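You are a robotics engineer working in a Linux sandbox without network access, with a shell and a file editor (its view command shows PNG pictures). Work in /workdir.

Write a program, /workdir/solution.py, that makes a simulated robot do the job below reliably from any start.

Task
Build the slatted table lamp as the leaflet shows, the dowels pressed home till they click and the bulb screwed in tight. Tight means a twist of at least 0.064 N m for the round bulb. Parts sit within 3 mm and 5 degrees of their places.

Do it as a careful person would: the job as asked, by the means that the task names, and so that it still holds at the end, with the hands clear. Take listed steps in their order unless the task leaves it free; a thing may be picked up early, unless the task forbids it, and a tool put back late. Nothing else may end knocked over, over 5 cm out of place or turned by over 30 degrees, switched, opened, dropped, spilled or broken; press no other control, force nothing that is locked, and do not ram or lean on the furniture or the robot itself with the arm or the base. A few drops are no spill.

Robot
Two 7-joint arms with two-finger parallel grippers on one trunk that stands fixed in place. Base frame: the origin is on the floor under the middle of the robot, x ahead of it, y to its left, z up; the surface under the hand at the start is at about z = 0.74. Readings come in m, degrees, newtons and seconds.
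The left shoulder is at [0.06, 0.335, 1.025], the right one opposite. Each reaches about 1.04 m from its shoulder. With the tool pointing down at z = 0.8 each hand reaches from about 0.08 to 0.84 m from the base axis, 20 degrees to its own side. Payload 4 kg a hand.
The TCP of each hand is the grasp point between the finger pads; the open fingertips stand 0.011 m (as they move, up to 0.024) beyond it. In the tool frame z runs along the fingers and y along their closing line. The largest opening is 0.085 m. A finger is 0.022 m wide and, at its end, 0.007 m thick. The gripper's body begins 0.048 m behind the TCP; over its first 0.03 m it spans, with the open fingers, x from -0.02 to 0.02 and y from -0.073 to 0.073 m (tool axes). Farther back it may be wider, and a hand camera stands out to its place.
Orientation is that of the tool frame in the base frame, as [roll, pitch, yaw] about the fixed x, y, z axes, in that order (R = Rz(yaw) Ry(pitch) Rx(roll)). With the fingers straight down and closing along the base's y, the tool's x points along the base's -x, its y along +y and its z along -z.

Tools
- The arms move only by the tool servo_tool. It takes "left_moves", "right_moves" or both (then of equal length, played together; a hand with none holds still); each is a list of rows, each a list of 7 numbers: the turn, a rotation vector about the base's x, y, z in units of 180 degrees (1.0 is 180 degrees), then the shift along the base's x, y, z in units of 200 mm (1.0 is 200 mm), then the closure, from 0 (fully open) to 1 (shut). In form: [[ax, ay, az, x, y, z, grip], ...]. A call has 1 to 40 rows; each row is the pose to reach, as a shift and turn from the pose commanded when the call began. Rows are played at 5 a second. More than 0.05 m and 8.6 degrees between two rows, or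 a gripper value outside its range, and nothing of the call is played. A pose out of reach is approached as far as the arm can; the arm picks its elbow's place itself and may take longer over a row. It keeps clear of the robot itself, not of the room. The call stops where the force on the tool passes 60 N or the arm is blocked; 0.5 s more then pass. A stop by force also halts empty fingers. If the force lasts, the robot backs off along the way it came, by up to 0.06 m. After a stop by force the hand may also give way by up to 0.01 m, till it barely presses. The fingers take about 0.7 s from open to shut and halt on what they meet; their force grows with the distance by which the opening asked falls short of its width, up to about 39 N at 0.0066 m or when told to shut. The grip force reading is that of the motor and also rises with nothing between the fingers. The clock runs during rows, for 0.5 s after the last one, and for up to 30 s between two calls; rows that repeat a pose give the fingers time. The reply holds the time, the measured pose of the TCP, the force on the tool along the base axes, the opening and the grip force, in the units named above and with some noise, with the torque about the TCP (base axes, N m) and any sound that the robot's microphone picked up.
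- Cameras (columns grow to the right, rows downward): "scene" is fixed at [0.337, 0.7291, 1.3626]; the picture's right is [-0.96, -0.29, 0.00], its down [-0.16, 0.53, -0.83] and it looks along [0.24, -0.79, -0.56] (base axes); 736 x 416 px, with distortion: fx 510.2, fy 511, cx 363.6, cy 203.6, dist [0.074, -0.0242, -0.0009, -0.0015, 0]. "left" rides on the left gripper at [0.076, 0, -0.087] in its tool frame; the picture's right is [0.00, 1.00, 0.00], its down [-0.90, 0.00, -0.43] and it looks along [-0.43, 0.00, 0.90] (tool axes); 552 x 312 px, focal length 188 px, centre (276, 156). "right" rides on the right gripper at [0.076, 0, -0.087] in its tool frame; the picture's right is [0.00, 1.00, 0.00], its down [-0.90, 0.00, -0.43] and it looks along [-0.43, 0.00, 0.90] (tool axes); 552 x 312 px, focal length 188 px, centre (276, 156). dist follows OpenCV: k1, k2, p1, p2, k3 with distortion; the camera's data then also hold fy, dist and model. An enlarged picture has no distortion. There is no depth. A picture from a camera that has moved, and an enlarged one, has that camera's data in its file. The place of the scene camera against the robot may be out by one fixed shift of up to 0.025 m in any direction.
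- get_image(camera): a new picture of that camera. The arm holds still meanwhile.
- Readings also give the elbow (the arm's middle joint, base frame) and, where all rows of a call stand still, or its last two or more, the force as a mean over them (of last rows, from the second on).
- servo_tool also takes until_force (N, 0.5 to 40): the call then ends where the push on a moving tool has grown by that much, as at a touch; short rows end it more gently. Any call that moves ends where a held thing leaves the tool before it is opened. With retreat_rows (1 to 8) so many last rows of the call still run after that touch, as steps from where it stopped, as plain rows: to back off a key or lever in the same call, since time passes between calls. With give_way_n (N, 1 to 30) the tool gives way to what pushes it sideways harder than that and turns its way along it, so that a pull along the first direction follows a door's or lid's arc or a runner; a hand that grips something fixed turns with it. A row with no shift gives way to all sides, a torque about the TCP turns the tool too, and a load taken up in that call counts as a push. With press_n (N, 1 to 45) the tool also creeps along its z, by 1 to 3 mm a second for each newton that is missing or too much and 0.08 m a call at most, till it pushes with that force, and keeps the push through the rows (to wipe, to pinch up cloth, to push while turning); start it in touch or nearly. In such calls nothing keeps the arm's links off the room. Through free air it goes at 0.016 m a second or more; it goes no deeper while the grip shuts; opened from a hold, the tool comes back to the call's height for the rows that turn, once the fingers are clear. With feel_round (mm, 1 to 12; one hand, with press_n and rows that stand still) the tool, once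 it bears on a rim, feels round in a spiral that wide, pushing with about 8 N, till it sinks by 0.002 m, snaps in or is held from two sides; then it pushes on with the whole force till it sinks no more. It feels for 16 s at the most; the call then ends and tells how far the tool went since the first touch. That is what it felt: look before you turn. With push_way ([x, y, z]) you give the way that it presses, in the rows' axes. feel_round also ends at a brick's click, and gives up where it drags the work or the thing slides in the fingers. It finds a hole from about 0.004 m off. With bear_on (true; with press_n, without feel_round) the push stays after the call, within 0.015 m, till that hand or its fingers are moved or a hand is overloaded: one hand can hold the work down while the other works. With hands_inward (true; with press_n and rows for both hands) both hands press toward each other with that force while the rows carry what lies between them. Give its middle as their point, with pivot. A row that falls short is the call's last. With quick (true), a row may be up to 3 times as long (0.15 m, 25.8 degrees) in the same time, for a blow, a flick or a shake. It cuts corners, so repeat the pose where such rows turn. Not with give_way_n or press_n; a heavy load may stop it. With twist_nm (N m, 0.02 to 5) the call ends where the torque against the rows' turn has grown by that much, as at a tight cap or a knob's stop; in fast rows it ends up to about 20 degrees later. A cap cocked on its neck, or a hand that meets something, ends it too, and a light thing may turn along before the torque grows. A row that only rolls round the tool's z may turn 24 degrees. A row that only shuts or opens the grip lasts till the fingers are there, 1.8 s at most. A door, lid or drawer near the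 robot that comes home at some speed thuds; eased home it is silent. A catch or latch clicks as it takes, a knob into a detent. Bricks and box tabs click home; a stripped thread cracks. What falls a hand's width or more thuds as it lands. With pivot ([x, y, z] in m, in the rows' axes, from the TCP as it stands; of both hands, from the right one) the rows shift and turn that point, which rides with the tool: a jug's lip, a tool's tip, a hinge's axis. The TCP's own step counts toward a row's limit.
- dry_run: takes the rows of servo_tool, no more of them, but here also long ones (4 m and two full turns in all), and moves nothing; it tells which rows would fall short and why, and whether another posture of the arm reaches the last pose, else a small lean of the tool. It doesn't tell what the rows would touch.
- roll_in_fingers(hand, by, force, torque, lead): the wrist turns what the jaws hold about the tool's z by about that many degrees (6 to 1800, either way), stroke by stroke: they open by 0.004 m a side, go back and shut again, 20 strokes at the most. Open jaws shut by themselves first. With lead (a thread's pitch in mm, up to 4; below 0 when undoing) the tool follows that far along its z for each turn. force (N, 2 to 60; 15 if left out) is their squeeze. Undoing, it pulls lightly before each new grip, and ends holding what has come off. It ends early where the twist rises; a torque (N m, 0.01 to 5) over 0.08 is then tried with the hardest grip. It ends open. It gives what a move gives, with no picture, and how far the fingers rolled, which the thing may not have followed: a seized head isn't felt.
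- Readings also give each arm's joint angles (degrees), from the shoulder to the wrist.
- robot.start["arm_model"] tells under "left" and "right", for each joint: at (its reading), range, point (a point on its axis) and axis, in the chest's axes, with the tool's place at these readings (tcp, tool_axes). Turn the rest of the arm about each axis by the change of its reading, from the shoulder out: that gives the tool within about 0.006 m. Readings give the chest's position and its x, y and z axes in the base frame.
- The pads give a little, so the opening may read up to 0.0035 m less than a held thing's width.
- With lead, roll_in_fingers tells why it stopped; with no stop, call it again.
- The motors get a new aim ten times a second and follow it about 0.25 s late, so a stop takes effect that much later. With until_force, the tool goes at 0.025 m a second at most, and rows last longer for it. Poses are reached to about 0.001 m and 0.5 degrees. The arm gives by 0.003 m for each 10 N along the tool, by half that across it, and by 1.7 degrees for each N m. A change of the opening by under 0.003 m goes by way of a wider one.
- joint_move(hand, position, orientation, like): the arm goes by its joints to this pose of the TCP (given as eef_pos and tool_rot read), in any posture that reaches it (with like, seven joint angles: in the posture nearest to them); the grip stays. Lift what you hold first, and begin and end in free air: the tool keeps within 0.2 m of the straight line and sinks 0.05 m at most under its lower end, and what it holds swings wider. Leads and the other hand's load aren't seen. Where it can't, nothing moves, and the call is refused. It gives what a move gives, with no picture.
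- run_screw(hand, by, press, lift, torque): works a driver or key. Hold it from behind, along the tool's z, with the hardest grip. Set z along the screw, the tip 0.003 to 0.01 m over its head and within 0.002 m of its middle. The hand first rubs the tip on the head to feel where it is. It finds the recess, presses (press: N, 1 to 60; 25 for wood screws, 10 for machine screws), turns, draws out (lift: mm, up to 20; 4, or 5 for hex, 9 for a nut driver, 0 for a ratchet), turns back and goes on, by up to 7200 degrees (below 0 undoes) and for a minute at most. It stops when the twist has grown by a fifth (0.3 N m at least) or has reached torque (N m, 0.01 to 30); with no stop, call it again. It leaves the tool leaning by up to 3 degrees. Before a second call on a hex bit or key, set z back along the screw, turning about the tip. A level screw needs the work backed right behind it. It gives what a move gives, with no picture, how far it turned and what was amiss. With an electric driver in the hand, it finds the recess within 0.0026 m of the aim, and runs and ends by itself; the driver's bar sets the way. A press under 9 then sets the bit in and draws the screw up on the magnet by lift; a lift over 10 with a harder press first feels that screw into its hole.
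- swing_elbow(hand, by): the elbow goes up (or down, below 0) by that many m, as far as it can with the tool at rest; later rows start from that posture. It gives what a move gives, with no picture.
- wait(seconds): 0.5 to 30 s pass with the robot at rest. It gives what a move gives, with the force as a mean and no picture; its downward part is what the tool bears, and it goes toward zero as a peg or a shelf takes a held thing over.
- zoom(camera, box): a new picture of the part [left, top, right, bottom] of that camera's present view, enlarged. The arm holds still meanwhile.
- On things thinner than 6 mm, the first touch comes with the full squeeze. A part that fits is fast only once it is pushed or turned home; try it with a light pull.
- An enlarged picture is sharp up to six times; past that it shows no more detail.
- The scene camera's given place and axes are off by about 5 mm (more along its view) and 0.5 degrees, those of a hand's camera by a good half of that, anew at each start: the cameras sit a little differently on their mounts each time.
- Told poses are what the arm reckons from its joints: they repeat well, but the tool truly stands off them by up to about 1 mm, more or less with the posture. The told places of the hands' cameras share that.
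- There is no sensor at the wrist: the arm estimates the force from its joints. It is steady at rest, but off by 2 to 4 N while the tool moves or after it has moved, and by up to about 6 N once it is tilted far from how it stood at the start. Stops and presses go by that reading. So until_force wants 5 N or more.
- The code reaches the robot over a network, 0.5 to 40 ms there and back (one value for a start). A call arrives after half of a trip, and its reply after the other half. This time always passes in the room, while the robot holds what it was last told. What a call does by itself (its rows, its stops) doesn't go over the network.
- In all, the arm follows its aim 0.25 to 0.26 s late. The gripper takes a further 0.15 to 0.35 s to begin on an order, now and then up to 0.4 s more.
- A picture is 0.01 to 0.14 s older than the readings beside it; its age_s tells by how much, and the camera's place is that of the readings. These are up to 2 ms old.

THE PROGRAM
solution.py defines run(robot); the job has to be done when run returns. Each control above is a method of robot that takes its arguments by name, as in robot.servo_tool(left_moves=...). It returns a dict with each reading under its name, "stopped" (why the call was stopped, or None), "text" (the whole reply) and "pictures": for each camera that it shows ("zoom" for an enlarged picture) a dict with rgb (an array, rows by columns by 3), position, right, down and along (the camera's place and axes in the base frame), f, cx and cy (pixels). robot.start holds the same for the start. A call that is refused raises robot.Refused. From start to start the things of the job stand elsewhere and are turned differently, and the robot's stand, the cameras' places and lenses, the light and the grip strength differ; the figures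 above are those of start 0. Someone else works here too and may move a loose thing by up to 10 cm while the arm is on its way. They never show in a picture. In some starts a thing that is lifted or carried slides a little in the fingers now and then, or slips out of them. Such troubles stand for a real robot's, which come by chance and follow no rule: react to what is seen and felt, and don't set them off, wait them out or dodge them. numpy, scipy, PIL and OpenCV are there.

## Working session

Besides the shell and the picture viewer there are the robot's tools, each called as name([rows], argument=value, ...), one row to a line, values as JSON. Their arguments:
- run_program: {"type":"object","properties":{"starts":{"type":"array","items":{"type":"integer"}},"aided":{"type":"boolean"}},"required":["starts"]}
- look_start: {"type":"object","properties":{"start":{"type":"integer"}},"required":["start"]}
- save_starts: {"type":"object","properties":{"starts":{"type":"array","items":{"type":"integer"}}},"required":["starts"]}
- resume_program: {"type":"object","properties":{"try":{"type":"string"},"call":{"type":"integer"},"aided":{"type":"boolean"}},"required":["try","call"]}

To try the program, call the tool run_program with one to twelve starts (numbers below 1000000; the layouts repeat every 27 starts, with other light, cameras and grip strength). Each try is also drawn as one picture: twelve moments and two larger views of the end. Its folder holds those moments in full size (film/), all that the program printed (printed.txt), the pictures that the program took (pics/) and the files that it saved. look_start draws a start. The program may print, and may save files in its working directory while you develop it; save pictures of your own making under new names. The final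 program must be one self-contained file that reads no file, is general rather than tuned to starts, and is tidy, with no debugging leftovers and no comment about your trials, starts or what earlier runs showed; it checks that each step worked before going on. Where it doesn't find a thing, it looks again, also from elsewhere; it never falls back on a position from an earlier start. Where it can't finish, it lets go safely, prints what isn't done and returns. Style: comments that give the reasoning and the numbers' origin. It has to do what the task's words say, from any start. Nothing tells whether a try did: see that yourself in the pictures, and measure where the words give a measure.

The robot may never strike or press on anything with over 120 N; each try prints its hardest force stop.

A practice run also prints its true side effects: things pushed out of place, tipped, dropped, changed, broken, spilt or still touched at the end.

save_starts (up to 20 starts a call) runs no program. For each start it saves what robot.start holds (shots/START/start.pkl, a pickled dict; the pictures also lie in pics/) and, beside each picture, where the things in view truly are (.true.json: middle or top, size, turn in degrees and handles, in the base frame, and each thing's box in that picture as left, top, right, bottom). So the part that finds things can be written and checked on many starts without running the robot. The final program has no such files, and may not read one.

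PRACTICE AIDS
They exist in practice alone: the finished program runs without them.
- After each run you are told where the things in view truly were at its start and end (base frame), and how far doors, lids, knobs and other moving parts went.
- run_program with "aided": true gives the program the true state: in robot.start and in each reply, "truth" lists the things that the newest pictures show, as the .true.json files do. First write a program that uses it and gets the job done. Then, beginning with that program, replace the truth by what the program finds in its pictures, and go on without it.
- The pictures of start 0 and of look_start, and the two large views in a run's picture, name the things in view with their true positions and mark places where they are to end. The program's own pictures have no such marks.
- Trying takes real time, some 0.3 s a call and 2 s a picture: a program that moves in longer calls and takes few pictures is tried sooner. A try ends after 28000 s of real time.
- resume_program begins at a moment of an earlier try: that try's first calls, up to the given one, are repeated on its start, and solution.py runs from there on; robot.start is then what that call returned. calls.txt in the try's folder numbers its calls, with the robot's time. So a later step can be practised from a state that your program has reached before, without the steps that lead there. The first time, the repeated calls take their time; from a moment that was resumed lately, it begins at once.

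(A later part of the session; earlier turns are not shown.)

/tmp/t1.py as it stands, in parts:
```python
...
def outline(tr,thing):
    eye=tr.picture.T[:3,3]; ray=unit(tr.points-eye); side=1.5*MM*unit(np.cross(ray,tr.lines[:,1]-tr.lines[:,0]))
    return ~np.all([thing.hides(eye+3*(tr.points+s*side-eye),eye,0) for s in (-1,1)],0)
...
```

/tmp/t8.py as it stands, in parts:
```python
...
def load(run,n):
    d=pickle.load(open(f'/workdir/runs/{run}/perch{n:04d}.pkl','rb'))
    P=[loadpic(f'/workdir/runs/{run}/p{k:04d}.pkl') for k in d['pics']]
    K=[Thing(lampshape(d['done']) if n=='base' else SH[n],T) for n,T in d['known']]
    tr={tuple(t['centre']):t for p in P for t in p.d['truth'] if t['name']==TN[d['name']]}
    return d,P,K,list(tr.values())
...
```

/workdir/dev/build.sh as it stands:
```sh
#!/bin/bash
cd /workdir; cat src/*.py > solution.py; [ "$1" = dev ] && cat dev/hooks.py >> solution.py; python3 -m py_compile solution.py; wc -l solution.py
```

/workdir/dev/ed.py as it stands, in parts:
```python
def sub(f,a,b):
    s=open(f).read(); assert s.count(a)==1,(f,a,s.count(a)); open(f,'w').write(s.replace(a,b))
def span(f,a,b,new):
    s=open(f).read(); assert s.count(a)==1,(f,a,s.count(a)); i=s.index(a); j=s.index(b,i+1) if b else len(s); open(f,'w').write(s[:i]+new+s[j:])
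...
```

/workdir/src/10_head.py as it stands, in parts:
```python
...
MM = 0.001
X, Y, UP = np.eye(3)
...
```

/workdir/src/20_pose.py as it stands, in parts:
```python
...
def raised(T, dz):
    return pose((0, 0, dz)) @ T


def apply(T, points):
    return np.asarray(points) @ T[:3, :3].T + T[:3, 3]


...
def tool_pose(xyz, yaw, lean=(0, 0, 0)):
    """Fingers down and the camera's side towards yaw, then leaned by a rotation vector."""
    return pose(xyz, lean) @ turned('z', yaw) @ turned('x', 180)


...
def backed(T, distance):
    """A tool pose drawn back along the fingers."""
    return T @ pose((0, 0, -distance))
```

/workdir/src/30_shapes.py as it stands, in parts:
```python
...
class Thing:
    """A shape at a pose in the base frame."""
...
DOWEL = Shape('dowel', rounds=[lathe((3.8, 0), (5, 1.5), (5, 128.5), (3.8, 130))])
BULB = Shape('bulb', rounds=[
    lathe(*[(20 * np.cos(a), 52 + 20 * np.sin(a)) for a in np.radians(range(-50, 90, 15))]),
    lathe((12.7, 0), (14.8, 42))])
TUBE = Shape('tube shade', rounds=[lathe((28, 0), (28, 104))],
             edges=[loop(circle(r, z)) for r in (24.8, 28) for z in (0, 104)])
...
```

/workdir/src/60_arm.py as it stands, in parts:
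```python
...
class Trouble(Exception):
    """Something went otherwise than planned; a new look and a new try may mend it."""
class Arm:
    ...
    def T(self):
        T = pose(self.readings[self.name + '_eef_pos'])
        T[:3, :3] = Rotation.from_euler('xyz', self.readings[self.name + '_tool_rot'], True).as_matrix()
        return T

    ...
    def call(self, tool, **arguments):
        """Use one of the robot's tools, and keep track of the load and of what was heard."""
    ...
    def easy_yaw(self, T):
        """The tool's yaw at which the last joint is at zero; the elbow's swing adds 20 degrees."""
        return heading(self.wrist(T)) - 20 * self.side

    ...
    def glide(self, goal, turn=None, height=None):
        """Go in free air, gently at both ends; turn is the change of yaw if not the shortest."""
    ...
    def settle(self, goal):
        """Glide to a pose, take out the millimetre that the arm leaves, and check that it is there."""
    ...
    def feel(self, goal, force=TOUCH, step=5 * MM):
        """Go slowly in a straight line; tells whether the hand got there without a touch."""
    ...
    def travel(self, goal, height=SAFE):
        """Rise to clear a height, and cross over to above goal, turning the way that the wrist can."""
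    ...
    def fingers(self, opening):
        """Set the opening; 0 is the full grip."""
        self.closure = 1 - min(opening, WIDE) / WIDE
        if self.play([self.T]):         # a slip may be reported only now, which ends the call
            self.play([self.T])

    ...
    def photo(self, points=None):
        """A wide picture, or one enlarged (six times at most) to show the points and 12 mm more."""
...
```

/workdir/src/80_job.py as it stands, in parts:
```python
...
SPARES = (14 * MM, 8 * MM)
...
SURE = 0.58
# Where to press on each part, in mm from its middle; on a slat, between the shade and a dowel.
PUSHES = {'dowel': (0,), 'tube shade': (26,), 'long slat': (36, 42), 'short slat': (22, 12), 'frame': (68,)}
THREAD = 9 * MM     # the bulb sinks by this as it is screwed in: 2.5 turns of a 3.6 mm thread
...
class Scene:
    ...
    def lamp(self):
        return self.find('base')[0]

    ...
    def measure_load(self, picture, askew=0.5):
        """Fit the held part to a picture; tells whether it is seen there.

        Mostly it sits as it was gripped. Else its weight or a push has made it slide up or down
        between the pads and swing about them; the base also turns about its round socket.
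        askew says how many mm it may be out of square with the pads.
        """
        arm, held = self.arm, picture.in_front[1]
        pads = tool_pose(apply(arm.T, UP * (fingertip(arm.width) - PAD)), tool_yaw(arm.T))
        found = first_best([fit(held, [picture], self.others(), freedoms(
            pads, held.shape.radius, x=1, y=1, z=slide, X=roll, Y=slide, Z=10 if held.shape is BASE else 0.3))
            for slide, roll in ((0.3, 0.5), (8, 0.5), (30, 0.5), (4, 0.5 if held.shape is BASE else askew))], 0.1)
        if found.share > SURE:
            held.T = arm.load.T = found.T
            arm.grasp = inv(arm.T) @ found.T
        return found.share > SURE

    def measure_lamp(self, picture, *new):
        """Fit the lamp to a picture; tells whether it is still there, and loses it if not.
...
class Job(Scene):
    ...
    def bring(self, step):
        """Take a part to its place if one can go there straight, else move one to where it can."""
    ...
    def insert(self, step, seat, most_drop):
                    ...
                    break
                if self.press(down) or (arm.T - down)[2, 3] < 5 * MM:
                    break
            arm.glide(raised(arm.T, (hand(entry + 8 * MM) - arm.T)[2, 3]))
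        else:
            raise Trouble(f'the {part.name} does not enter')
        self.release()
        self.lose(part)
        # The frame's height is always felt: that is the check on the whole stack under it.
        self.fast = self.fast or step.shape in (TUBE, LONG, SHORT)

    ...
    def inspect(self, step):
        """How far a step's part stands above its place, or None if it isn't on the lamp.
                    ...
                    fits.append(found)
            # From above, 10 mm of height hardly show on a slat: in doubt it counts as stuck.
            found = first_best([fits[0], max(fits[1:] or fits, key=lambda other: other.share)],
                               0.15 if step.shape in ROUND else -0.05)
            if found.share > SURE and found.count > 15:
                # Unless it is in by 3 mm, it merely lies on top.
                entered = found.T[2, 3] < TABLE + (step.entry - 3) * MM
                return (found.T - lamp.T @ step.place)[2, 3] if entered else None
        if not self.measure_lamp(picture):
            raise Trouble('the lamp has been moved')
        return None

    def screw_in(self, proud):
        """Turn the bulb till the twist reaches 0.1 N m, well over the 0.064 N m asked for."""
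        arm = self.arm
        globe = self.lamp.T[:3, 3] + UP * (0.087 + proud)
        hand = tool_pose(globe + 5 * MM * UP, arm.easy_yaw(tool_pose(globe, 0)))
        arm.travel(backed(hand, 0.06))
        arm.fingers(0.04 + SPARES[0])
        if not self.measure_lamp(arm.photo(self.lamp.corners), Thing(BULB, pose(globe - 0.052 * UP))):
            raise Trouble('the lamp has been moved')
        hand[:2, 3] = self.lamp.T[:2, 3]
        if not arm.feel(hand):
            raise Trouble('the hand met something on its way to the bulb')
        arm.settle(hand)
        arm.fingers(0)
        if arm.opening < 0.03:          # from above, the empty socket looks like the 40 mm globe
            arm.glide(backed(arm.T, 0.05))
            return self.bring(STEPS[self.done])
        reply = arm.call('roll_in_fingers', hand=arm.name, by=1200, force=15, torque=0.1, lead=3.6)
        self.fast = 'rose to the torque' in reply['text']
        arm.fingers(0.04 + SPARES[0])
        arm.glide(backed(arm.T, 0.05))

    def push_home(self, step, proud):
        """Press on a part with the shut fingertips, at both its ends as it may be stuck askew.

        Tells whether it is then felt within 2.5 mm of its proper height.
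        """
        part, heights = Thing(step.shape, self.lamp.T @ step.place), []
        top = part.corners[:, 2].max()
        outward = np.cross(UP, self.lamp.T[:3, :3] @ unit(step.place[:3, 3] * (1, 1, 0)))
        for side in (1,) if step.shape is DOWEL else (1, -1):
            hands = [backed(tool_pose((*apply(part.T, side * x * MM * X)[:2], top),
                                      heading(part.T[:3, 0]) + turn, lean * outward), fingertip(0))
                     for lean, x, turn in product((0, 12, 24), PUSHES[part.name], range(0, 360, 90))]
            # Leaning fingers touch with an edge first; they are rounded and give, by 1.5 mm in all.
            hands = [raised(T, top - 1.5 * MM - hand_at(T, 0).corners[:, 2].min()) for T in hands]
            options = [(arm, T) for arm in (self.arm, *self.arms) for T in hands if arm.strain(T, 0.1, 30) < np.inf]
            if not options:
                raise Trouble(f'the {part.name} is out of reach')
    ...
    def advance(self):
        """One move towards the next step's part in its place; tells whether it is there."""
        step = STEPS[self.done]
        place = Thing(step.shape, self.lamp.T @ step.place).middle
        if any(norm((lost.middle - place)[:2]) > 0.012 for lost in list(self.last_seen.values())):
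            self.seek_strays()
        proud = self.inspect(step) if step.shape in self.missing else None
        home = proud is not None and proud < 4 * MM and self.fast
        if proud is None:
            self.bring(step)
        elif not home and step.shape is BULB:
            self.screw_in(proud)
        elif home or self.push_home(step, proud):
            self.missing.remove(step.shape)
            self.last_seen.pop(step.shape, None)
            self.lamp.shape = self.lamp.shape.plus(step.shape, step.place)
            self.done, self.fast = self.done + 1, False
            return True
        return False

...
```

```bash
cd /workdir && cat > /tmp/e1.py <<'E'
exec(open('/workdir/dev/ed.py').read())
span(J,"    def screw_in(self, proud):","    def push_home(self, step, proud):",'''    def screw_in(self, step):
        """Turn the bulb till the twist reaches 0.1 N m, well over the 0.064 N m asked for.

        The white globe hardly shows on the pale base, so it is the fingers that look for it.
        Gives the height that it should then have over its place, or None if it isn't there.
        """
        arm = self.arm
        bulb = Thing(BULB, raised(self.lamp.T @ step.place, THREAD))
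        grip = apply(bulb.T, 0.057 * UP)        # 5 mm over the middle of the 40 mm globe
        hand = tool_pose(grip, arm.easy_yaw(tool_pose(grip, 0)))
        arm.travel(backed(hand, 0.06))
        arm.fingers(0.04 + SPARES[0])
        if not self.measure_lamp(arm.photo(self.lamp.corners), bulb):
            raise Trouble('the lamp has been moved')
        hand[:2, 3] = self.lamp.T[:2, 3]
        if not arm.feel(hand):
            raise Trouble('the hand met something on its way to the bulb')
        arm.settle(hand)
        arm.fingers(0)
        there = arm.opening > 0.03
        # A call may end just before the twist is tried; the second one then finishes.
        tight = there and any('rose to the torque' in arm.call(
            'roll_in_fingers', hand=arm.name, by=by, force=15, torque=0.1, lead=3.6)['text'] for by in (1200, 360))
        arm.fingers(0.04 + SPARES[0])
        arm.glide(backed(arm.T, 0.05))
        if there and not tight:
            raise Trouble('the bulb is not tight yet')
        return 0.0 if there else None

''')
sub(J,"""        if not self.measure_lamp(picture):
            raise Trouble('the lamp has been moved')
        return None
""","""        if not self.measure_lamp(picture):
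            raise Trouble('the lamp has been moved')
        # Glare may hide a part. If it was felt to go in, the fingers are to check instead.
        felt, self.fast = self.fast, False
        return 0.0 if felt else None
""")
sub(J,"""        proud = self.inspect(step) if step.shape in self.missing else None
        home = proud is not None and proud < 4 * MM and self.fast
        if proud is None:
            self.bring(step)
        elif not home and step.shape is BULB:
            self.screw_in(proud)
        elif home or self.push_home(step, proud):
""","""        examine = self.screw_in if step.shape is BULB else self.inspect
        proud = examine(step) if step.shape in self.missing else None
        if proud is None:
            self.bring(step)
        elif (self.fast and proud < 4 * MM) or self.push_home(step, proud):
""")
sub(J,"PUSHES = {'dowel': (0,), 'tube shade': (26,), 'long slat': (36, 42), 'short slat': (22, 12), 'frame': (68,)}",
"PUSHES = {'dowel': (0,), 'bulb': (0,), 'tube shade': (26,), 'long slat': (36, 42), 'short slat': (22, 12),\n          'frame': (68,)}")
sub(J,"for side in (1,) if step.shape is DOWEL else (1, -1):","for side in (1,) if step.shape in (DOWEL, BULB) else (1, -1):")
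sub(J,"        # The frame's height is always felt: that is the check on the whole stack under it.\n",
"        # The bulb's height is always felt, and so is the frame's: that checks the whole stack.\n")
sub(J,"""        if found.share > SURE:
            held.T = arm.load.T = found.T
            arm.grasp = inv(arm.T) @ found.T
        return found.share > SURE
""","""        # Over the pale base, glare takes up to half of a white part's outline.
        seen = found.share > (0.45 if held.shape in (BULB, TUBE) else SURE)
        if seen:
            held.T = arm.load.T = found.T
            arm.grasp = inv(arm.T) @ found.T
        return seen
""")
E
cat dev/ed.py; python3 /tmp/e1.py && sed -i 's/^_DROP = .*/_DROP = 0/' dev/hooks.py && bash dev/build.sh dev; grep -n "def unit" -A4 src/20_pose.py; sed -n '/def push_home/,/def advance/p' src/80_job.py
```

```text
def sub(f,a,b):
    s=open(f).read(); assert s.count(a)==1,(f,a,s.count(a)); open(f,'w').write(s.replace(a,b))
def span(f,a,b,new):
    s=open(f).read(); assert s.count(a)==1,(f,a,s.count(a)); i=s.index(a); j=s.index(b,i+1) if b else len(s); open(f,'w').write(s[:i]+new+s[j:])
HD,PO,S,V,D,A,P,J=['/workdir/src/'+n+'.py' for n in '10_head 20_pose 30_shapes 40_vision 50_detect 60_arm 70_plan 80_job'.split()]; H='/workdir/dev/hooks.py'
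2085 solution.py
39:def unit(v):
40-    return v / np.maximum(norm(v, axis=-1, keepdims=True), 1e-12)
41-
42-
43-def swing(a, b):
    def push_home(self, step, proud):
        """Press on a part with the shut fingertips, at both its ends as it may be stuck askew.

        Tells whether it is then felt within 2.5 mm of its proper height.
        """
        part, heights = Thing(step.shape, self.lamp.T @ step.place), []
        top = part.corners[:, 2].max()
        outward = np.cross(UP, self.lamp.T[:3, :3] @ unit(step.place[:3, 3] * (1, 1, 0)))
        for side in (1,) if step.shape in (DOWEL, BULB) else (1, -1):
            hands = [backed(tool_pose((*apply(part.T, side * x * MM * X)[:2], top),
                                      heading(part.T[:3, 0]) + turn, lean * outward), fingertip(0))
                     for lean, x, turn in product((0, 12, 24), PUSHES[part.name], range(0, 360, 90))]
            # Leaning fingers touch with an edge first; they are rounded and give, by 1.5 mm in all.
            hands = [raised(T, top - 1.5 * MM - hand_at(T, 0).corners[:, 2].min()) for T in hands]
            options = [(arm, T) for arm in (self.arm, *self.arms) for T in hands if arm.strain(T, 0.1, 30) < np.inf]
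            if not options:
                raise Trouble(f'the {part.name} is out of reach')
            arm, hand = max(options, key=lambda option: min(gap(hand_at(option[1], 0), self.others()), 1 * MM))
            self.use(arm).travel(raised(hand, proud + 0.02))
            arm.fingers(0)
            arm.feel(raised(hand, proud + 6 * MM))
            if step.shape is DOWEL:
                self.press(hand)
            else:
                arm.feel(raised(hand, -5 * MM), force=2 * TOUCH, step=2 * MM)
            heights.append((arm.T - hand)[2, 3])
            arm.glide(raised(arm.T, 0.02))
        self.fast = np.abs(heights).max() < 2.5 * MM
        if max(heights) < -2.5 * MM:    # nothing is there: from above, a slat looks like the one below
            self.bring(step)
            return False
        return self.fast

    def advance(self):
```

run_program(starts=[175,191,138,192,193,194,195,196,197,198,199,200], aided=true)

```text
start 175: the program ran to its end; ended at 989 s after 461 calls; force stops 0; side effects: none; picture: runs/019_start175/film.png
truly, at the start (base frame, m): lamp base middle [0.448, -0.051, 0.768], turned -14.0 degrees; tube shade middle [0.616, 0.108, 0.792], turned -36.0 degrees; long slat middle [0.646, 0.251, 0.751], turned -85.0 degrees; long slat middle [0.482, 0.376, 0.751], turned 154.0 degrees; short slat middle [0.5, -0.241, 0.751], turned 52.0 degrees; short slat middle [0.753, -0.384, 0.751], turned 106.0 degrees; long slat middle [0.463, 0.201, 0.751], turned 108.0 degrees; long slat middle [0.708, -0.012, 0.751], turned -105.0 degrees; short slat middle [0.629, -0.38, 0.751], turned -2.0 degrees; short slat middle [0.622, -0.12, 0.751], turned 104.0 degrees; lamp frame middle [0.737, -0.21, 0.749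], turned 84.0 degrees; beech dowel middle [0.77, 0.33, 0.811], turned 180.0 degrees; beech dowel middle [0.77, 0.29, 0.811], turned 180.0 degrees; beech dowel middle [0.77, 0.25, 0.811], turned 180.0 degrees; beech dowel middle [0.77, 0.21, 0.811], turned 180.0 degrees; round bulb middle [0.616, 0.39, 0.776], turned 122.0 degrees
truly, at the end (base frame, m): lamp base middle [0.448, -0.051, 0.768], turned -13.0 degrees; tube shade middle [0.448, -0.051, 0.818], turned -49.0 degrees; long slat middle [0.437, -0.096, 0.821], turned -13.0 degrees; long slat middle [0.458, -0.007, 0.821], turned 167.0 degrees; short slat middle [0.512, -0.067, 0.799], turned 77.0 degrees; long slat middle [0.437, -0.096, 0.777], turned -13.0 degrees; long slat middle [0.459, -0.007, 0.777], turned 167.0 degrees; short slat middle [0.383, -0.036, 0.843], turned 77.0 degrees; short slat middle [0.384, -0.036, 0.799], turned 77.0 degrees; lamp frame middle [0.447, -0.051, 0.863], turned 167.0 degrees; beech dowel middle [0.522, -0.022, 0.815], turned 136.0 degrees; beech dowel middle [0.501, -0.112, 0.815], turned 136.0 degrees; beech dowel middle [0.394, 0.009, 0.815], turned 136.0 degrees; beech dowel middle [0.373, -0.081, 0.815], turned 121.0 degrees; round bulb middle [0.448, -0.051, 0.811], turned -97.0 degrees; regulator bonnet middle [0.63, 0.535, 0.777], turned 180.0 degrees
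Trying again: the long slat is not where it was.
The lamp is built.
calls 461 pics 110 t 989 real 907 cpu 35

start 191: the program ran to its end; ended at 1019 s after 478 calls; force stops 0; side effects: none; picture: runs/019_start191/film.png
truly, at the start (base frame, m): lamp base middle [0.45, 0.009, 0.768], turned 79.0 degrees; tube shade middle [0.556, 0.2, 0.792], turned 75.0 degrees; long slat middle [0.405, 0.378, 0.751], turned 98.0 degrees; long slat middle [0.532, 0.37, 0.751], turned -105.0 degrees; short slat middle [0.555, -0.161, 0.751], turned -5.0 degrees; short slat middle [0.626, -0.008, 0.751], turned 2.0 degrees; long slat middle [0.618, 0.298, 0.751], turned -91.0 degrees; long slat middle [0.687, 0.362, 0.751], turned -83.0 degrees; short slat middle [0.397, -0.186, 0.751], turned 67.0 degrees; short slat middle [0.726, -0.363, 0.751], turned -80.0 degrees; lamp frame middle [0.742, -0.159, 0.749], turned -97.0 degrees; beech dowel middle [0.77, 0.43, 0.811], turned 180.0 degrees; beech dowel middle [0.77, 0.39, 0.811], turned 180.0 degrees; beech dowel middle [0.77, 0.35, 0.811], turned 180.0 degrees; beech dowel middle [0.77, 0.31, 0.811], turned 180.0 degrees; round bulb middle [0.68, 0.062, 0.776], turned 29.0 degrees
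truly, at the end (base frame, m): lamp base middle [0.45, 0.009, 0.768], turned 79.0 degrees; tube shade middle [0.45, 0.009, 0.818], turned 48.0 degrees; long slat middle [0.496, 0.0, 0.821], turned 79.0 degrees; long slat middle [0.405, 0.018, 0.777], turned -101.0 degrees; short slat middle [0.438, -0.056, 0.799], turned -11.0 degrees; short slat middle [0.438, -0.056, 0.843], turned -11.0 degrees; long slat middle [0.495, 0.0, 0.777], turned -101.0 degrees; long slat middle [0.406, 0.018, 0.821], turned -101.0 degrees; short slat middle [0.463, 0.074, 0.799], turned -11.0 degrees; short slat middle [0.464, 0.074, 0.843], turned 169.0 degrees; lamp frame middle [0.451, 0.009, 0.863], turned -101.0 degrees; beech dowel middle [0.418, 0.083, 0.815], turned 123.0 degrees; beech dowel middle [0.508, 0.065, 0.815], turned 124.0 degrees; beech dowel middle [0.393, -0.047, 0.815], turned 108.0 degrees; beech dowel middle [0.483, -0.064, 0.815], turned 109.0 degrees; round bulb middle [0.45, 0.009, 0.811], turned -158.0 degrees
Trying again: something has been moved.
Trying again: something has been moved.
The lamp is built.
calls 478 pics 123 t 1019 real 868 cpu 42

start 138: the program ran to its end; ended at 1031 s after 491 calls; force stops 0; side effects: none; picture: runs/019_start138/film.png
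truly, at the start (base frame, m): lamp base middle [0.6, 0.05, 0.768], turned -90.0 degrees; tube shade middle [0.398, 0.027, 0.792], turned 18.0 degrees; long slat middle [0.395, 0.167, 0.751], turned 79.0 degrees; long slat middle [0.491, 0.363, 0.751], turned 22.0 degrees; short slat middle [0.744, 0.093, 0.751], turned -160.0 degrees; short slat middle [0.48, -0.142, 0.751], turned 167.0 degrees; long slat middle [0.608, 0.261, 0.751], turned -86.0 degrees; long slat middle [0.708, 0.335, 0.751], turned 92.0 degrees; short slat middle [0.526, -0.246, 0.751], turned -7.0 degrees; short slat middle [0.647, -0.381, 0.751], turned -91.0 degrees; lamp frame middle [0.7, -0.135, 0.749], turned 1.0 degrees; beech dowel middle [0.77, 0.43, 0.811], turned 180.0 degrees; beech dowel middle [0.77, 0.39, 0.811], turned 180.0 degrees; beech dowel middle [0.77, 0.35, 0.811], turned 180.0 degrees; beech dowel middle [0.77, 0.31, 0.811], turned 180.0 degrees; round bulb middle [0.478, 0.047, 0.776], turned -121.0 degrees
truly, at the end (base frame, m): lamp base middle [0.54, 0.04, 0.768], turned -60.0 degrees; tube shade middle [0.541, 0.039, 0.818], turned 33.0 degrees; long slat middle [0.501, 0.017, 0.777], turned 120.0 degrees; long slat middle [0.501, 0.017, 0.821], turned -60.0 degrees; short slat middle [0.507, 0.097, 0.799], turned -150.0 degrees; long slat middle [0.58, 0.063, 0.777], turned -60.0 degrees; long slat middle [0.58, 0.063, 0.821], turned -60.0 degrees; short slat middle [0.507, 0.098, 0.843], turned 30.0 degrees; short slat middle [0.573, -0.016, 0.843], turned -150.0 degrees; lamp frame middle [0.54, 0.041, 0.863], turned -60.0 degrees; beech dowel middle [0.613, 0.006, 0.815], turned 135.0 degrees; beech dowel middle [0.534, -0.04, 0.815], turned 120.0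 degrees; round bulb middle [0.54, 0.04, 0.811], turned 79.0 degrees; regulator knob middle [0.63, 0.55, 0.752], turned 180.0 degrees; regulator bonnet middle [0.63, 0.635, 0.777], turned 180.0 degrees; quick coupler middle [0.725, 0.615, 0.778], turned 180.0 degrees
The lamp is built.
calls 491 pics 116 t 1031 real 1059 cpu 47

start 192: the program ran to its end; ended at 1157 s after 509 calls; force stops 0; side effects: none; picture: runs/019_start192/film.png
truly, at the start (base frame, m): lamp base middle [0.6, 0.05, 0.768], turned -90.0 degrees; tube shade middle [0.398, 0.027, 0.792], turned 18.0 degrees; long slat middle [0.395, 0.167, 0.751], turned 79.0 degrees; long slat middle [0.491, 0.363, 0.751], turned 22.0 degrees; short slat middle [0.744, 0.093, 0.751], turned -160.0 degrees; short slat middle [0.48, -0.142, 0.751], turned 167.0 degrees; long slat middle [0.608, 0.261, 0.751], turned -86.0 degrees; long slat middle [0.708, 0.335, 0.751], turned 92.0 degrees; short slat middle [0.526, -0.246, 0.751], turned -7.0 degrees; short slat middle [0.647, -0.381, 0.751], turned -91.0 degrees; lamp frame middle [0.7, -0.135, 0.749], turned 1.0 degrees; beech dowel middle [0.77, 0.43, 0.811], turned 180.0 degrees; beech dowel middle [0.77, 0.39, 0.811], turned 180.0 degrees; beech dowel middle [0.77, 0.35, 0.811], turned 180.0 degrees; beech dowel middle [0.77, 0.31, 0.811], turned 180.0 degrees; round bulb middle [0.478, 0.047, 0.776], turned -121.0 degrees
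truly, at the end (base frame, m): lamp base middle [0.421, -0.1, 0.768], turned -150.0 degrees; tube shade middle [0.42, -0.1, 0.818], turned 17.0 degrees; long slat middle [0.444, -0.14, 0.777], turned 30.0 degrees; long slat middle [0.444, -0.14, 0.821], turned -150.0 degrees; short slat middle [0.478, -0.067, 0.843], turned 120.0 degrees; short slat middle [0.478, -0.067, 0.799], turned -60.0 degrees; long slat middle [0.398, -0.06, 0.777], turned -150.0 degrees; long slat middle [0.398, -0.06, 0.821], turned -150.0 degrees; short slat middle [0.364, -0.133, 0.799], turned 120.0 degrees; short slat middle [0.363, -0.133, 0.843], turned -60.0 degrees; lamp frame middle [0.421, -0.101, 0.863], turned 30.0 degrees; beech dowel middle [0.455, -0.027, 0.815], turned 135.0 degrees; beech dowel middle [0.501, -0.107, 0.815], turned -167.0 degrees; beech dowel middle [0.34, -0.093, 0.815], turned 105.0 degrees; beech dowel middle [0.387, -0.173, 0.815], turned 118.0 degrees; round bulb middle [0.421, -0.1, 0.811], turned 62.0 degrees
Trying again: the dowel slipped out of the fingers.
Trying again: the long slat is not where it was.
The lamp is built.
calls 509 pics 124 t 1157 real 1016 cpu 49

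start 193: the program ran to its end; ended at 675 s after 285 calls; force stops 0; side effects: sl shade on the floor; picture: runs/019_start193/film.png
truly, at the start (base frame, m): lamp base middle [0.621, -0.061, 0.768], turned -79.0 degrees; tube shade middle [0.431, -0.074, 0.792], turned -152.0 degrees; long slat middle [0.654, 0.103, 0.751], turned -2.0 degrees; long slat middle [0.412, 0.092, 0.751], turned 66.0 degrees; short slat middle [0.791, 0.021, 0.751], turned -96.0 degrees; short slat middle [0.768, -0.156, 0.751], turned 54.0 degrees; long slat middle [0.633, 0.22, 0.751], turned 98.0 degrees; long slat middle [0.695, 0.301, 0.751], turned -87.0 degrees; short slat middle [0.334, -0.221, 0.751], turned -118.0 degrees; short slat middle [0.552, -0.32, 0.751], turned 80.0 degrees; lamp frame middle [0.818, -0.387, 0.749], turned 162.0 degrees; beech dowel middle [0.77, 0.33, 0.811], turned 180.0 degrees; beech dowel middle [0.77, 0.29, 0.811], turned 180.0 degrees; beech dowel middle [0.77, 0.25, 0.811], turned 180.0 degrees; beech dowel middle [0.77, 0.21, 0.811], turned 180.0 degrees; round bulb middle [0.512, 0.28, 0.776], turned 44.0 degrees
truly, at the end (base frame, m): lamp base middle [0.561, -0.02, 0.768], turned -76.0 degrees; long slat middle [0.38, 0.359, 0.751], turned -30.0 degrees; long slat middle [0.412, 0.092, 0.751], turned 66.0 degrees; short slat middle [0.791, 0.021, 0.751], turned -96.0 degrees; short slat middle [0.768, -0.156, 0.751], turned 54.0 degrees; long slat middle [0.633, 0.22, 0.751], turned 98.0 degrees; long slat middle [0.695, 0.301, 0.751], turned -87.0 degrees; short slat middle [0.334, -0.221, 0.751], turned -118.0 degrees; short slat middle [0.552, -0.32, 0.751], turned 80.0 degrees; lamp frame middle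 [0.818, -0.387, 0.749], turned 162.0 degrees; beech dowel middle [0.622, -0.073, 0.815], turned 150.0 degrees; beech dowel middle [0.533, -0.096, 0.815], turned 132.0 degrees; beech dowel middle [0.589, 0.055, 0.815], turned 149.0 degrees; beech dowel middle [0.5, 0.032, 0.815], turned 135.0 degrees; round bulb middle [0.561, -0.02, 0.811], turned -162.0 degrees; regulator bonnet middle [0.63, 0.535, 0.777], turned 180.0 degrees
Trying again: the tube shade slipped out of the fingers.
Stopped: no tube shade was found. Not fitted: tube shade, long slat, long slat, short slat, short slat, long slat, long slat, short slat, short slat, frame.
calls 285 pics 82 t 675 real 515 cpu 44

start 194: the program ran to its end; ended at 317 s after 134 calls; force stops 0; side effects: none; picture: runs/019_start194/film.png
truly, at the start (base frame, m): lamp base middle [0.648, -0.108, 0.768], turned 48.0 degrees; tube shade middle [0.43, 0.046, 0.792], turned -66.0 degrees; long slat middle [0.692, 0.106, 0.751], turned -55.0 degrees; long slat middle [0.531, 0.271, 0.751], turned -97.0 degrees; short slat middle [0.444, -0.135, 0.751], turned -110.0 degrees; short slat middle [0.504, -0.275, 0.751], turned 91.0 degrees; long slat middle [0.333, 0.165, 0.751], turned -109.0 degrees; long slat middle [0.831, 0.309, 0.751], turned 107.0 degrees; short slat middle [0.423, -0.463, 0.751], turned 101.0 degrees; short slat middle [0.601, -0.407, 0.751], turned 85.0 degrees; lamp frame middle [0.765, -0.45, 0.749], turned 175.0 degrees; beech dowel middle [0.77, 0.28, 0.811], turned 180.0 degrees; beech dowel middle [0.77, 0.24, 0.811], turned 180.0 degrees; beech dowel middle [0.77, 0.2, 0.811], turned 180.0 degrees; beech dowel middle [0.77, 0.16, 0.811], turned 180.0 degrees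; round bulb middle [0.604, 0.246, 0.776], turned 14.0 degrees
truly, at the end (base frame, m): lamp base middle [0.54, -0.019, 0.768], turned 45.0 degrees; tube shade middle [0.43, 0.046, 0.792], turned -66.0 degrees; long slat middle [0.692, 0.106, 0.751], turned -55.0 degrees; long slat middle [0.531, 0.271, 0.751], turned -97.0 degrees; short slat middle [0.38, -0.28, 0.751], turned -150.0 degrees; short slat middle [0.504, -0.275, 0.751], turned 91.0 degrees; long slat middle [0.333, 0.165, 0.751], turned -109.0 degrees; short slat middle [0.423, -0.463, 0.751], turned 101.0 degrees; short slat middle [0.601, -0.407, 0.751], turned 85.0 degrees; lamp frame middle [0.765, -0.45, 0.749], turned 175.0 degrees; round bulb middle [0.604, 0.246, 0.776], turned 14.0 degrees; regulator bonnet middle [0.63, 0.485, 0.777], turned 180.0 degrees; regulator knob middle [0.63, 0.4, 0.752], turned 180.0 degrees
Stopped: no dowel was found. Not fitted: dowel, dowel, dowel, dowel, bulb, tube shade, long slat, long slat, short slat, short slat, long slat, long slat, short slat, short slat, frame.
calls 134 pics 52 t 317 real 262 cpu 29

start 195: the program ran to its end; ended at 1053 s after 483 calls; force stops 0; side effects: none; picture: runs/019_start195/film.png
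truly, at the start (base frame, m): lamp base middle [0.6, -0.1, 0.768], turned -90.0 degrees; tube shade middle [0.734, -0.09, 0.792], turned 124.0 degrees; long slat middle [0.476, 0.195, 0.751], turned -60.0 degrees; long slat middle [0.695, 0.099, 0.751], turned 88.0 degrees; short slat middle [0.401, -0.181, 0.751], turned 154.0 degrees; short slat middle [0.695, -0.345, 0.751], turned -7.0 degrees; long slat middle [0.422, -0.044, 0.751], turned -74.0 degrees; long slat middle [0.66, 0.281, 0.751], turned -103.0 degrees; short slat middle [0.415, -0.307, 0.751], turned -108.0 degrees; short slat middle [0.605, -0.526, 0.751], turned 152.0 degrees; lamp frame middle [0.873, -0.419, 0.749], turned -52.0 degrees; beech dowel middle [0.77, 0.28, 0.811], turned 180.0 degrees; beech dowel middle [0.77, 0.24, 0.811], turned 180.0 degrees; beech dowel middle [0.77, 0.2, 0.811], turned 180.0 degrees; beech dowel middle [0.77, 0.16, 0.811], turned 180.0 degrees; round bulb middle [0.594, 0.079, 0.776], turned -141.0 degrees
truly, at the end (base frame, m): lamp base middle [0.479, -0.019, 0.768], turned -90.0 degrees; tube shade middle [0.479, -0.018, 0.818], turned 154.0 degrees; long slat middle [0.526, -0.019, 0.777], turned -90.0 degrees; long slat middle [0.434, -0.019, 0.821], turned 90.0 degrees; short slat middle [0.48, 0.047, 0.799], turned 180.0 degrees; short slat middle [0.48, 0.048, 0.843], turned 0.0 degrees; long slat middle [0.434, -0.019, 0.777], turned -90.0 degrees; long slat middle [0.526, -0.019, 0.821], turned -90.0 degrees; short slat middle [0.48, -0.085, 0.799], turned 180.0 degrees; short slat middle [0.479, -0.084, 0.843], turned 180.0 degrees; lamp frame middle [0.481, -0.018, 0.863], turned -90.0 degrees; beech dowel middle [0.526, 0.047, 0.815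], turned 149.0 degrees; beech dowel middle [0.434, 0.048, 0.815], turned 135.0 degrees; round bulb middle [0.479, -0.019, 0.811], turned 27.0 degrees; regulator bonnet middle [0.63, 0.485, 0.777], turned 180.0 degrees; regulator knob middle [0.63, 0.4, 0.752], turned 180.0 degrees
Trying again: the long slat is not where it was.
The lamp is built.
calls 483 pics 115 t 1053 real 1103 cpu 39

start 196: the program ran to its end; ended at 1088 s after 500 calls; force stops 0; side effects: none; picture: runs/019_start196/film.png
truly, at the start (base frame, m): lamp base middle [0.526, -0.106, 0.768], turned 26.0 degrees; tube shade middle [0.587, 0.06, 0.792], turned 87.0 degrees; long slat middle [0.455, 0.081, 0.751], turned 132.0 degrees; long slat middle [0.559, 0.237, 0.751], turned -85.0 degrees; short slat middle [0.646, -0.309, 0.751], turned -78.0 degrees; short slat middle [0.586, -0.461, 0.751], turned -96.0 degrees; long slat middle [0.665, 0.24, 0.751], turned -88.0 degrees; long slat middle [0.726, -0.043, 0.751], turned -105.0 degrees; short slat middle [0.744, -0.206, 0.751], turned 89.0 degrees; short slat middle [0.436, -0.475, 0.751], turned -153.0 degrees; lamp frame middle [0.765, -0.431, 0.749], turned -90.0 degrees; beech dowel middle [0.77, 0.28, 0.811], turned 180.0 degrees; beech dowel middle [0.77, 0.24, 0.811], turned 180.0 degrees; beech dowel middle [0.77, 0.2, 0.811], turned 180.0 degrees; beech dowel middle [0.77, 0.16, 0.811], turned 180.0 degrees; round bulb middle [0.692, 0.091, 0.776], turned -68.0 degrees
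truly, at the end (base frame, m): lamp base middle [0.4, -0.1, 0.768], turned 30.0 degrees; tube shade middle [0.4, -0.1, 0.818], turned 88.0 degrees; long slat middle [0.424, -0.14, 0.777], turned 30.0 degrees; long slat middle [0.424, -0.139, 0.821], turned -150.0 degrees; short slat middle [0.344, -0.133, 0.799], turned -60.0 degrees; short slat middle [0.458, -0.066, 0.843], turned -60.0 degrees; long slat middle [0.378, -0.06, 0.821], turned -150.0 degrees; long slat middle [0.377, -0.06, 0.777], turned -150.0 degrees; short slat middle [0.458, -0.066, 0.799], turned 120.0 degrees; short slat middle [0.344, -0.133, 0.843], turned -60.0 degrees; lamp frame middle [0.401, -0.099, 0.863], turned 30.0 degrees; beech dowel middle [0.434, -0.026, 0.815], turned 134.0 degrees; beech dowel middle [0.481, -0.106, 0.815], turned 136.0 degrees; beech dowel middle [0.32, -0.093, 0.815], turned 120.0 degrees; beech dowel middle [0.367, -0.173, 0.815], turned 120.0 degrees; round bulb middle [0.4, -0.1, 0.811], turned 87.0 degrees
The lamp is built.
calls 500 pics 113 t 1088 real 1092 cpu 37

start 197: the program ran to its end; ended at 1125 s after 523 calls; force stops 0; side effects: none; picture: runs/019_start197/film.png
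truly, at the start (base frame, m): lamp base middle [0.623, -0.073, 0.768], turned 86.0 degrees; tube shade middle [0.419, 0.016, 0.792], turned -31.0 degrees; long slat middle [0.775, 0.358, 0.751], turned -178.0 degrees; long slat middle [0.62, 0.224, 0.751], turned -87.0 degrees; short slat middle [0.525, -0.239, 0.751], turned 161.0 degrees; short slat middle [0.434, -0.06, 0.751], turned 6.0 degrees; long slat middle [0.446, 0.11, 0.751], turned -172.0 degrees; long slat middle [0.709, 0.204, 0.751], turned -75.0 degrees; short slat middle [0.405, -0.35, 0.751], turned -175.0 degrees; short slat middle [0.552, -0.51, 0.751], turned 64.0 degrees; lamp frame middle [0.783, -0.451, 0.749], turned 10.0 degrees; beech dowel middle [0.77, 0.28, 0.811], turned 180.0 degrees; beech dowel middle [0.77, 0.24, 0.811], turned 180.0 degrees; beech dowel middle [0.77, 0.2, 0.811], turned 180.0 degrees; beech dowel middle [0.77, 0.16, 0.811], turned 180.0 degrees; round bulb middle [0.768, -0.201, 0.776], turned -143.0 degrees
truly, at the end (base frame, m): lamp base middle [0.561, -0.021, 0.768], turned 104.0 degrees; tube shade middle [0.561, -0.021, 0.818], turned -46.0 degrees; long slat middle [0.516, -0.032, 0.821], turned 104.0 degrees; long slat middle [0.516, -0.032, 0.777], turned -76.0 degrees; short slat middle [0.577, -0.084, 0.799], turned -166.0 degrees; short slat middle [0.578, -0.085, 0.843], turned 15.0 degrees; long slat middle [0.605, -0.009, 0.777], turned -76.0 degrees; long slat middle [0.606, -0.009, 0.821], turned 105.0 degrees; short slat middle [0.544, 0.043, 0.799], turned -165.0 degrees; short slat middle [0.545, 0.043, 0.843], turned 14.0 degrees; lamp frame middle [0.562, -0.02, 0.863], turned 104.0 degrees; beech dowel middle [0.533, -0.096,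 0.815], turned 134.0 degrees; beech dowel middle [0.622, -0.073, 0.815], turned 134.0 degrees; round bulb middle [0.561, -0.021, 0.811], turned 72.0 degrees; regulator bonnet middle [0.63, 0.485, 0.777], turned 180.0 degrees; regulator knob middle [0.63, 0.4, 0.752], turned 180.0 degrees
Trying again: the dowel lies otherwise than planned for.
Trying again: the dowel lies otherwise than planned for.
The lamp is built.
calls 523 pics 128 t 1125 real 1055 cpu 42

start 198: the program ran to its end; ended at 1052 s after 490 calls; force stops 0; side effects: none; picture: runs/019_start198/film.png
truly, at the start (base frame, m): lamp base middle [0.64, -0.019, 0.768], turned -175.0 degrees; tube shade middle [0.421, 0.014, 0.792], turned -75.0 degrees; long slat middle [0.446, 0.204, 0.751], turned 76.0 degrees; long slat middle [0.549, 0.272, 0.751], turned -123.0 degrees; short slat middle [0.573, -0.188, 0.751], turned -8.0 degrees; short slat middle [0.34, -0.118, 0.751], turned -94.0 degrees; long slat middle [0.684, 0.303, 0.751], turned -113.0 degrees; long slat middle [0.771, -0.033, 0.751], turned -94.0 degrees; short slat middle [0.497, -0.507, 0.751], turned 82.0 degrees; short slat middle [0.507, -0.328, 0.751], turned -124.0 degrees; lamp frame middle [0.72, -0.238, 0.749], turned 93.0 degrees; beech dowel middle [0.77, 0.33, 0.811], turned 180.0 degrees; beech dowel middle [0.77, 0.29, 0.811], turned 180.0 degrees; beech dowel middle [0.77, 0.25, 0.811], turned 180.0 degrees; beech dowel middle [0.77, 0.21, 0.811], turned 180.0 degrees; round bulb middle [0.612, 0.134, 0.776], turned -3.0 degrees
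truly, at the end (base frame, m): lamp base middle [0.559, -0.02, 0.768], turned 165.0 degrees; tube shade middle [0.559, -0.019, 0.818], turned -90.0 degrees; long slat middle [0.571, 0.025, 0.777], turned 165.0 degrees; long slat middle [0.548, -0.063, 0.821], turned 165.0 degrees; short slat middle [0.496, -0.003, 0.799], turned 75.0 degrees; short slat middle [0.623, -0.036, 0.799], turned -105.0 degrees; long slat middle [0.571, 0.026, 0.821], turned 165.0 degrees; long slat middle [0.548, -0.064, 0.777], turned 165.0 degrees; short slat middle [0.624, -0.036, 0.843], turned 75.0 degrees; short slat middle [0.495, -0.002, 0.843], turned -105.0 degrees; lamp frame middle [0.56, -0.019, 0.863], turned 165.0 degrees; beech dowel middle [0.507, 0.042, 0.815], turned 150.0 degrees; beech dowel middle [0.484, -0.047, 0.815], turned 120.0 degrees; round bulb middle [0.559, -0.02, 0.811], turned 165.0 degrees; regulator bonnet middle [0.63, 0.535, 0.777], turned 180.0 degrees; regulator knob middle [0.63, 0.45, 0.752], turned 180.0 degrees
Trying again: the short slat is not where it was.
The lamp is built.
calls 490 pics 123 t 1052 real 993 cpu 42

start 199: the program ran to its end; ended at 1092 s after 500 calls; force stops 0; side effects: none; picture: runs/019_start199/film.png
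truly, at the start (base frame, m): lamp base middle [0.712, 0.026, 0.768], turned 2.0 degrees; tube shade middle [0.47, 0.17, 0.792], turned -97.0 degrees; long slat middle [0.41, 0.321, 0.751], turned -79.0 degrees; long slat middle [0.558, 0.225, 0.751], turned -72.0 degrees; short slat middle [0.505, -0.144, 0.751], turned -82.0 degrees; short slat middle [0.419, 0.04, 0.751], turned -89.0 degrees; long slat middle [0.653, 0.231, 0.751], turned -94.0 degrees; long slat middle [0.72, 0.268, 0.751], turned 88.0 degrees; short slat middle [0.541, -0.395, 0.751], turned -158.0 degrees; short slat middle [0.62, -0.103, 0.751], turned -169.0 degrees; lamp frame middle [0.729, -0.324, 0.749], turned -109.0 degrees; beech dowel middle [0.77, 0.33, 0.811], turned -180.0 degrees; beech dowel middle [0.77, 0.29, 0.811], turned -180.0 degrees; beech dowel middle [0.77, 0.25, 0.811], turned -180.0 degrees; beech dowel middle [0.77, 0.21, 0.811], turned -180.0 degrees; round bulb middle [0.686, -0.184, 0.776], turned 92.0 degrees
truly, at the end (base frame, m): lamp base middle [0.441, 0.04, 0.768], turned 0.0 degrees; tube shade middle [0.44, 0.04, 0.818], turned -113.0 degrees; long slat middle [0.441, 0.086, 0.777], turned 0.0 degrees; long slat middle [0.441, -0.006, 0.777], turned 0.0 degrees; short slat middle [0.375, 0.04, 0.799], turned -90.0 degrees; short slat middle [0.375, 0.041, 0.843], turned -90.0 degrees; long slat middle [0.441, -0.006, 0.821], turned 0.0 degrees; long slat middle [0.441, 0.086, 0.821], turned 180.0 degrees; short slat middle [0.507, 0.04, 0.799], turned -90.0 degrees; lamp frame middle [0.441, 0.041, 0.863], turned 0.0 degrees; beech dowel middle [0.507, 0.086, 0.815], turned 149.0 degrees; beech dowel middle [0.507, -0.006, 0.815], turned 135.0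 degrees; round bulb middle [0.441, 0.04, 0.811], turned -54.0 degrees; regulator bonnet middle [0.63, 0.535, 0.777], turned 180.0 degrees; regulator knob middle [0.63, 0.45, 0.752], turned -180.0 degrees; quick coupler middle [0.725, 0.515, 0.778], turned 180.0 degrees
Trying again: the short slat is not where it was.
The lamp is built.
calls 500 pics 122 t 1092 real 1041 cpu 56

start 200: the program ran to its end; ended at 1220 s after 574 calls; force stops 0; side effects: none; picture: runs/019_start200/film.png
truly, at the start (base frame, m): lamp base middle [0.513, -0.177, 0.768], turned 86.0 degrees; tube shade middle [0.71, -0.125, 0.792], turned -14.0 degrees; long slat middle [0.639, 0.076, 0.751], turned -83.0 degrees; long slat middle [0.45, -0.015, 0.751], turned -176.0 degrees; short slat middle [0.722, -0.215, 0.751], turned -161.0 degrees; short slat middle [0.538, -0.604, 0.751], turned -10.0 degrees; long slat middle [0.368, 0.13, 0.751], turned 142.0 degrees; long slat middle [0.717, 0.138, 0.751], turned -96.0 degrees; short slat middle [0.544, -0.51, 0.751], turned -22.0 degrees; short slat middle [0.367, -0.233, 0.751], turned -117.0 degrees; lamp frame middle [0.735, -0.44, 0.749], turned -92.0 degrees; beech dowel middle [0.77, 0.23, 0.811], turned 180.0 degrees; beech dowel middle [0.77, 0.19, 0.811], turned 180.0 degrees; beech dowel middle [0.77, 0.15, 0.811], turned 180.0 degrees; beech dowel middle [0.77, 0.11, 0.811], turned 180.0 degrees; round bulb middle [0.628, -0.115, 0.776], turned -163.0 degrees
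truly, at the end (base frame, m): lamp base middle [0.5, -0.079, 0.768], turned 105.0 degrees; tube shade middle [0.501, -0.08, 0.818], turned 1.0 degrees; long slat middle [0.545, -0.067, 0.777], turned -75.0 degrees; long slat middle [0.456, -0.091, 0.821], turned 105.0 degrees; short slat middle [0.483, -0.015, 0.799], turned -165.0 degrees; short slat middle [0.484, -0.015, 0.843], turned 15.0 degrees; long slat middle [0.456, -0.091, 0.777], turned 105.0 degrees; long slat middle [0.545, -0.067, 0.821], turned 105.0 degrees; short slat middle [0.517, -0.142, 0.843], turned 15.0 degrees; short slat middle [0.517, -0.143, 0.799], turned -165.0 degrees; lamp frame middle [0.501, -0.079, 0.863], turned -75.0 degrees; beech dowel middle [0.439, -0.027, 0.815], turned 135.0 degrees; beech dowel middle [0.528, -0.003, 0.815], turned 164.0 degrees; beech dowel middle [0.473, -0.155, 0.815], turned 120.0 degrees; beech dowel middle [0.562, -0.131, 0.815], turned 133.0 degrees; round bulb middle [0.5, -0.079, 0.811], turned 21.0 degrees
Trying again: the dowel lies otherwise than planned for.
Trying again: the tube shade is not where it was.
Trying again: the long slat slipped out of the fingers.
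Trying again: the short slat slipped out of the fingers.
The lamp is built.
calls 574 pics 138 t 1220 real 1136 cpu 40
```

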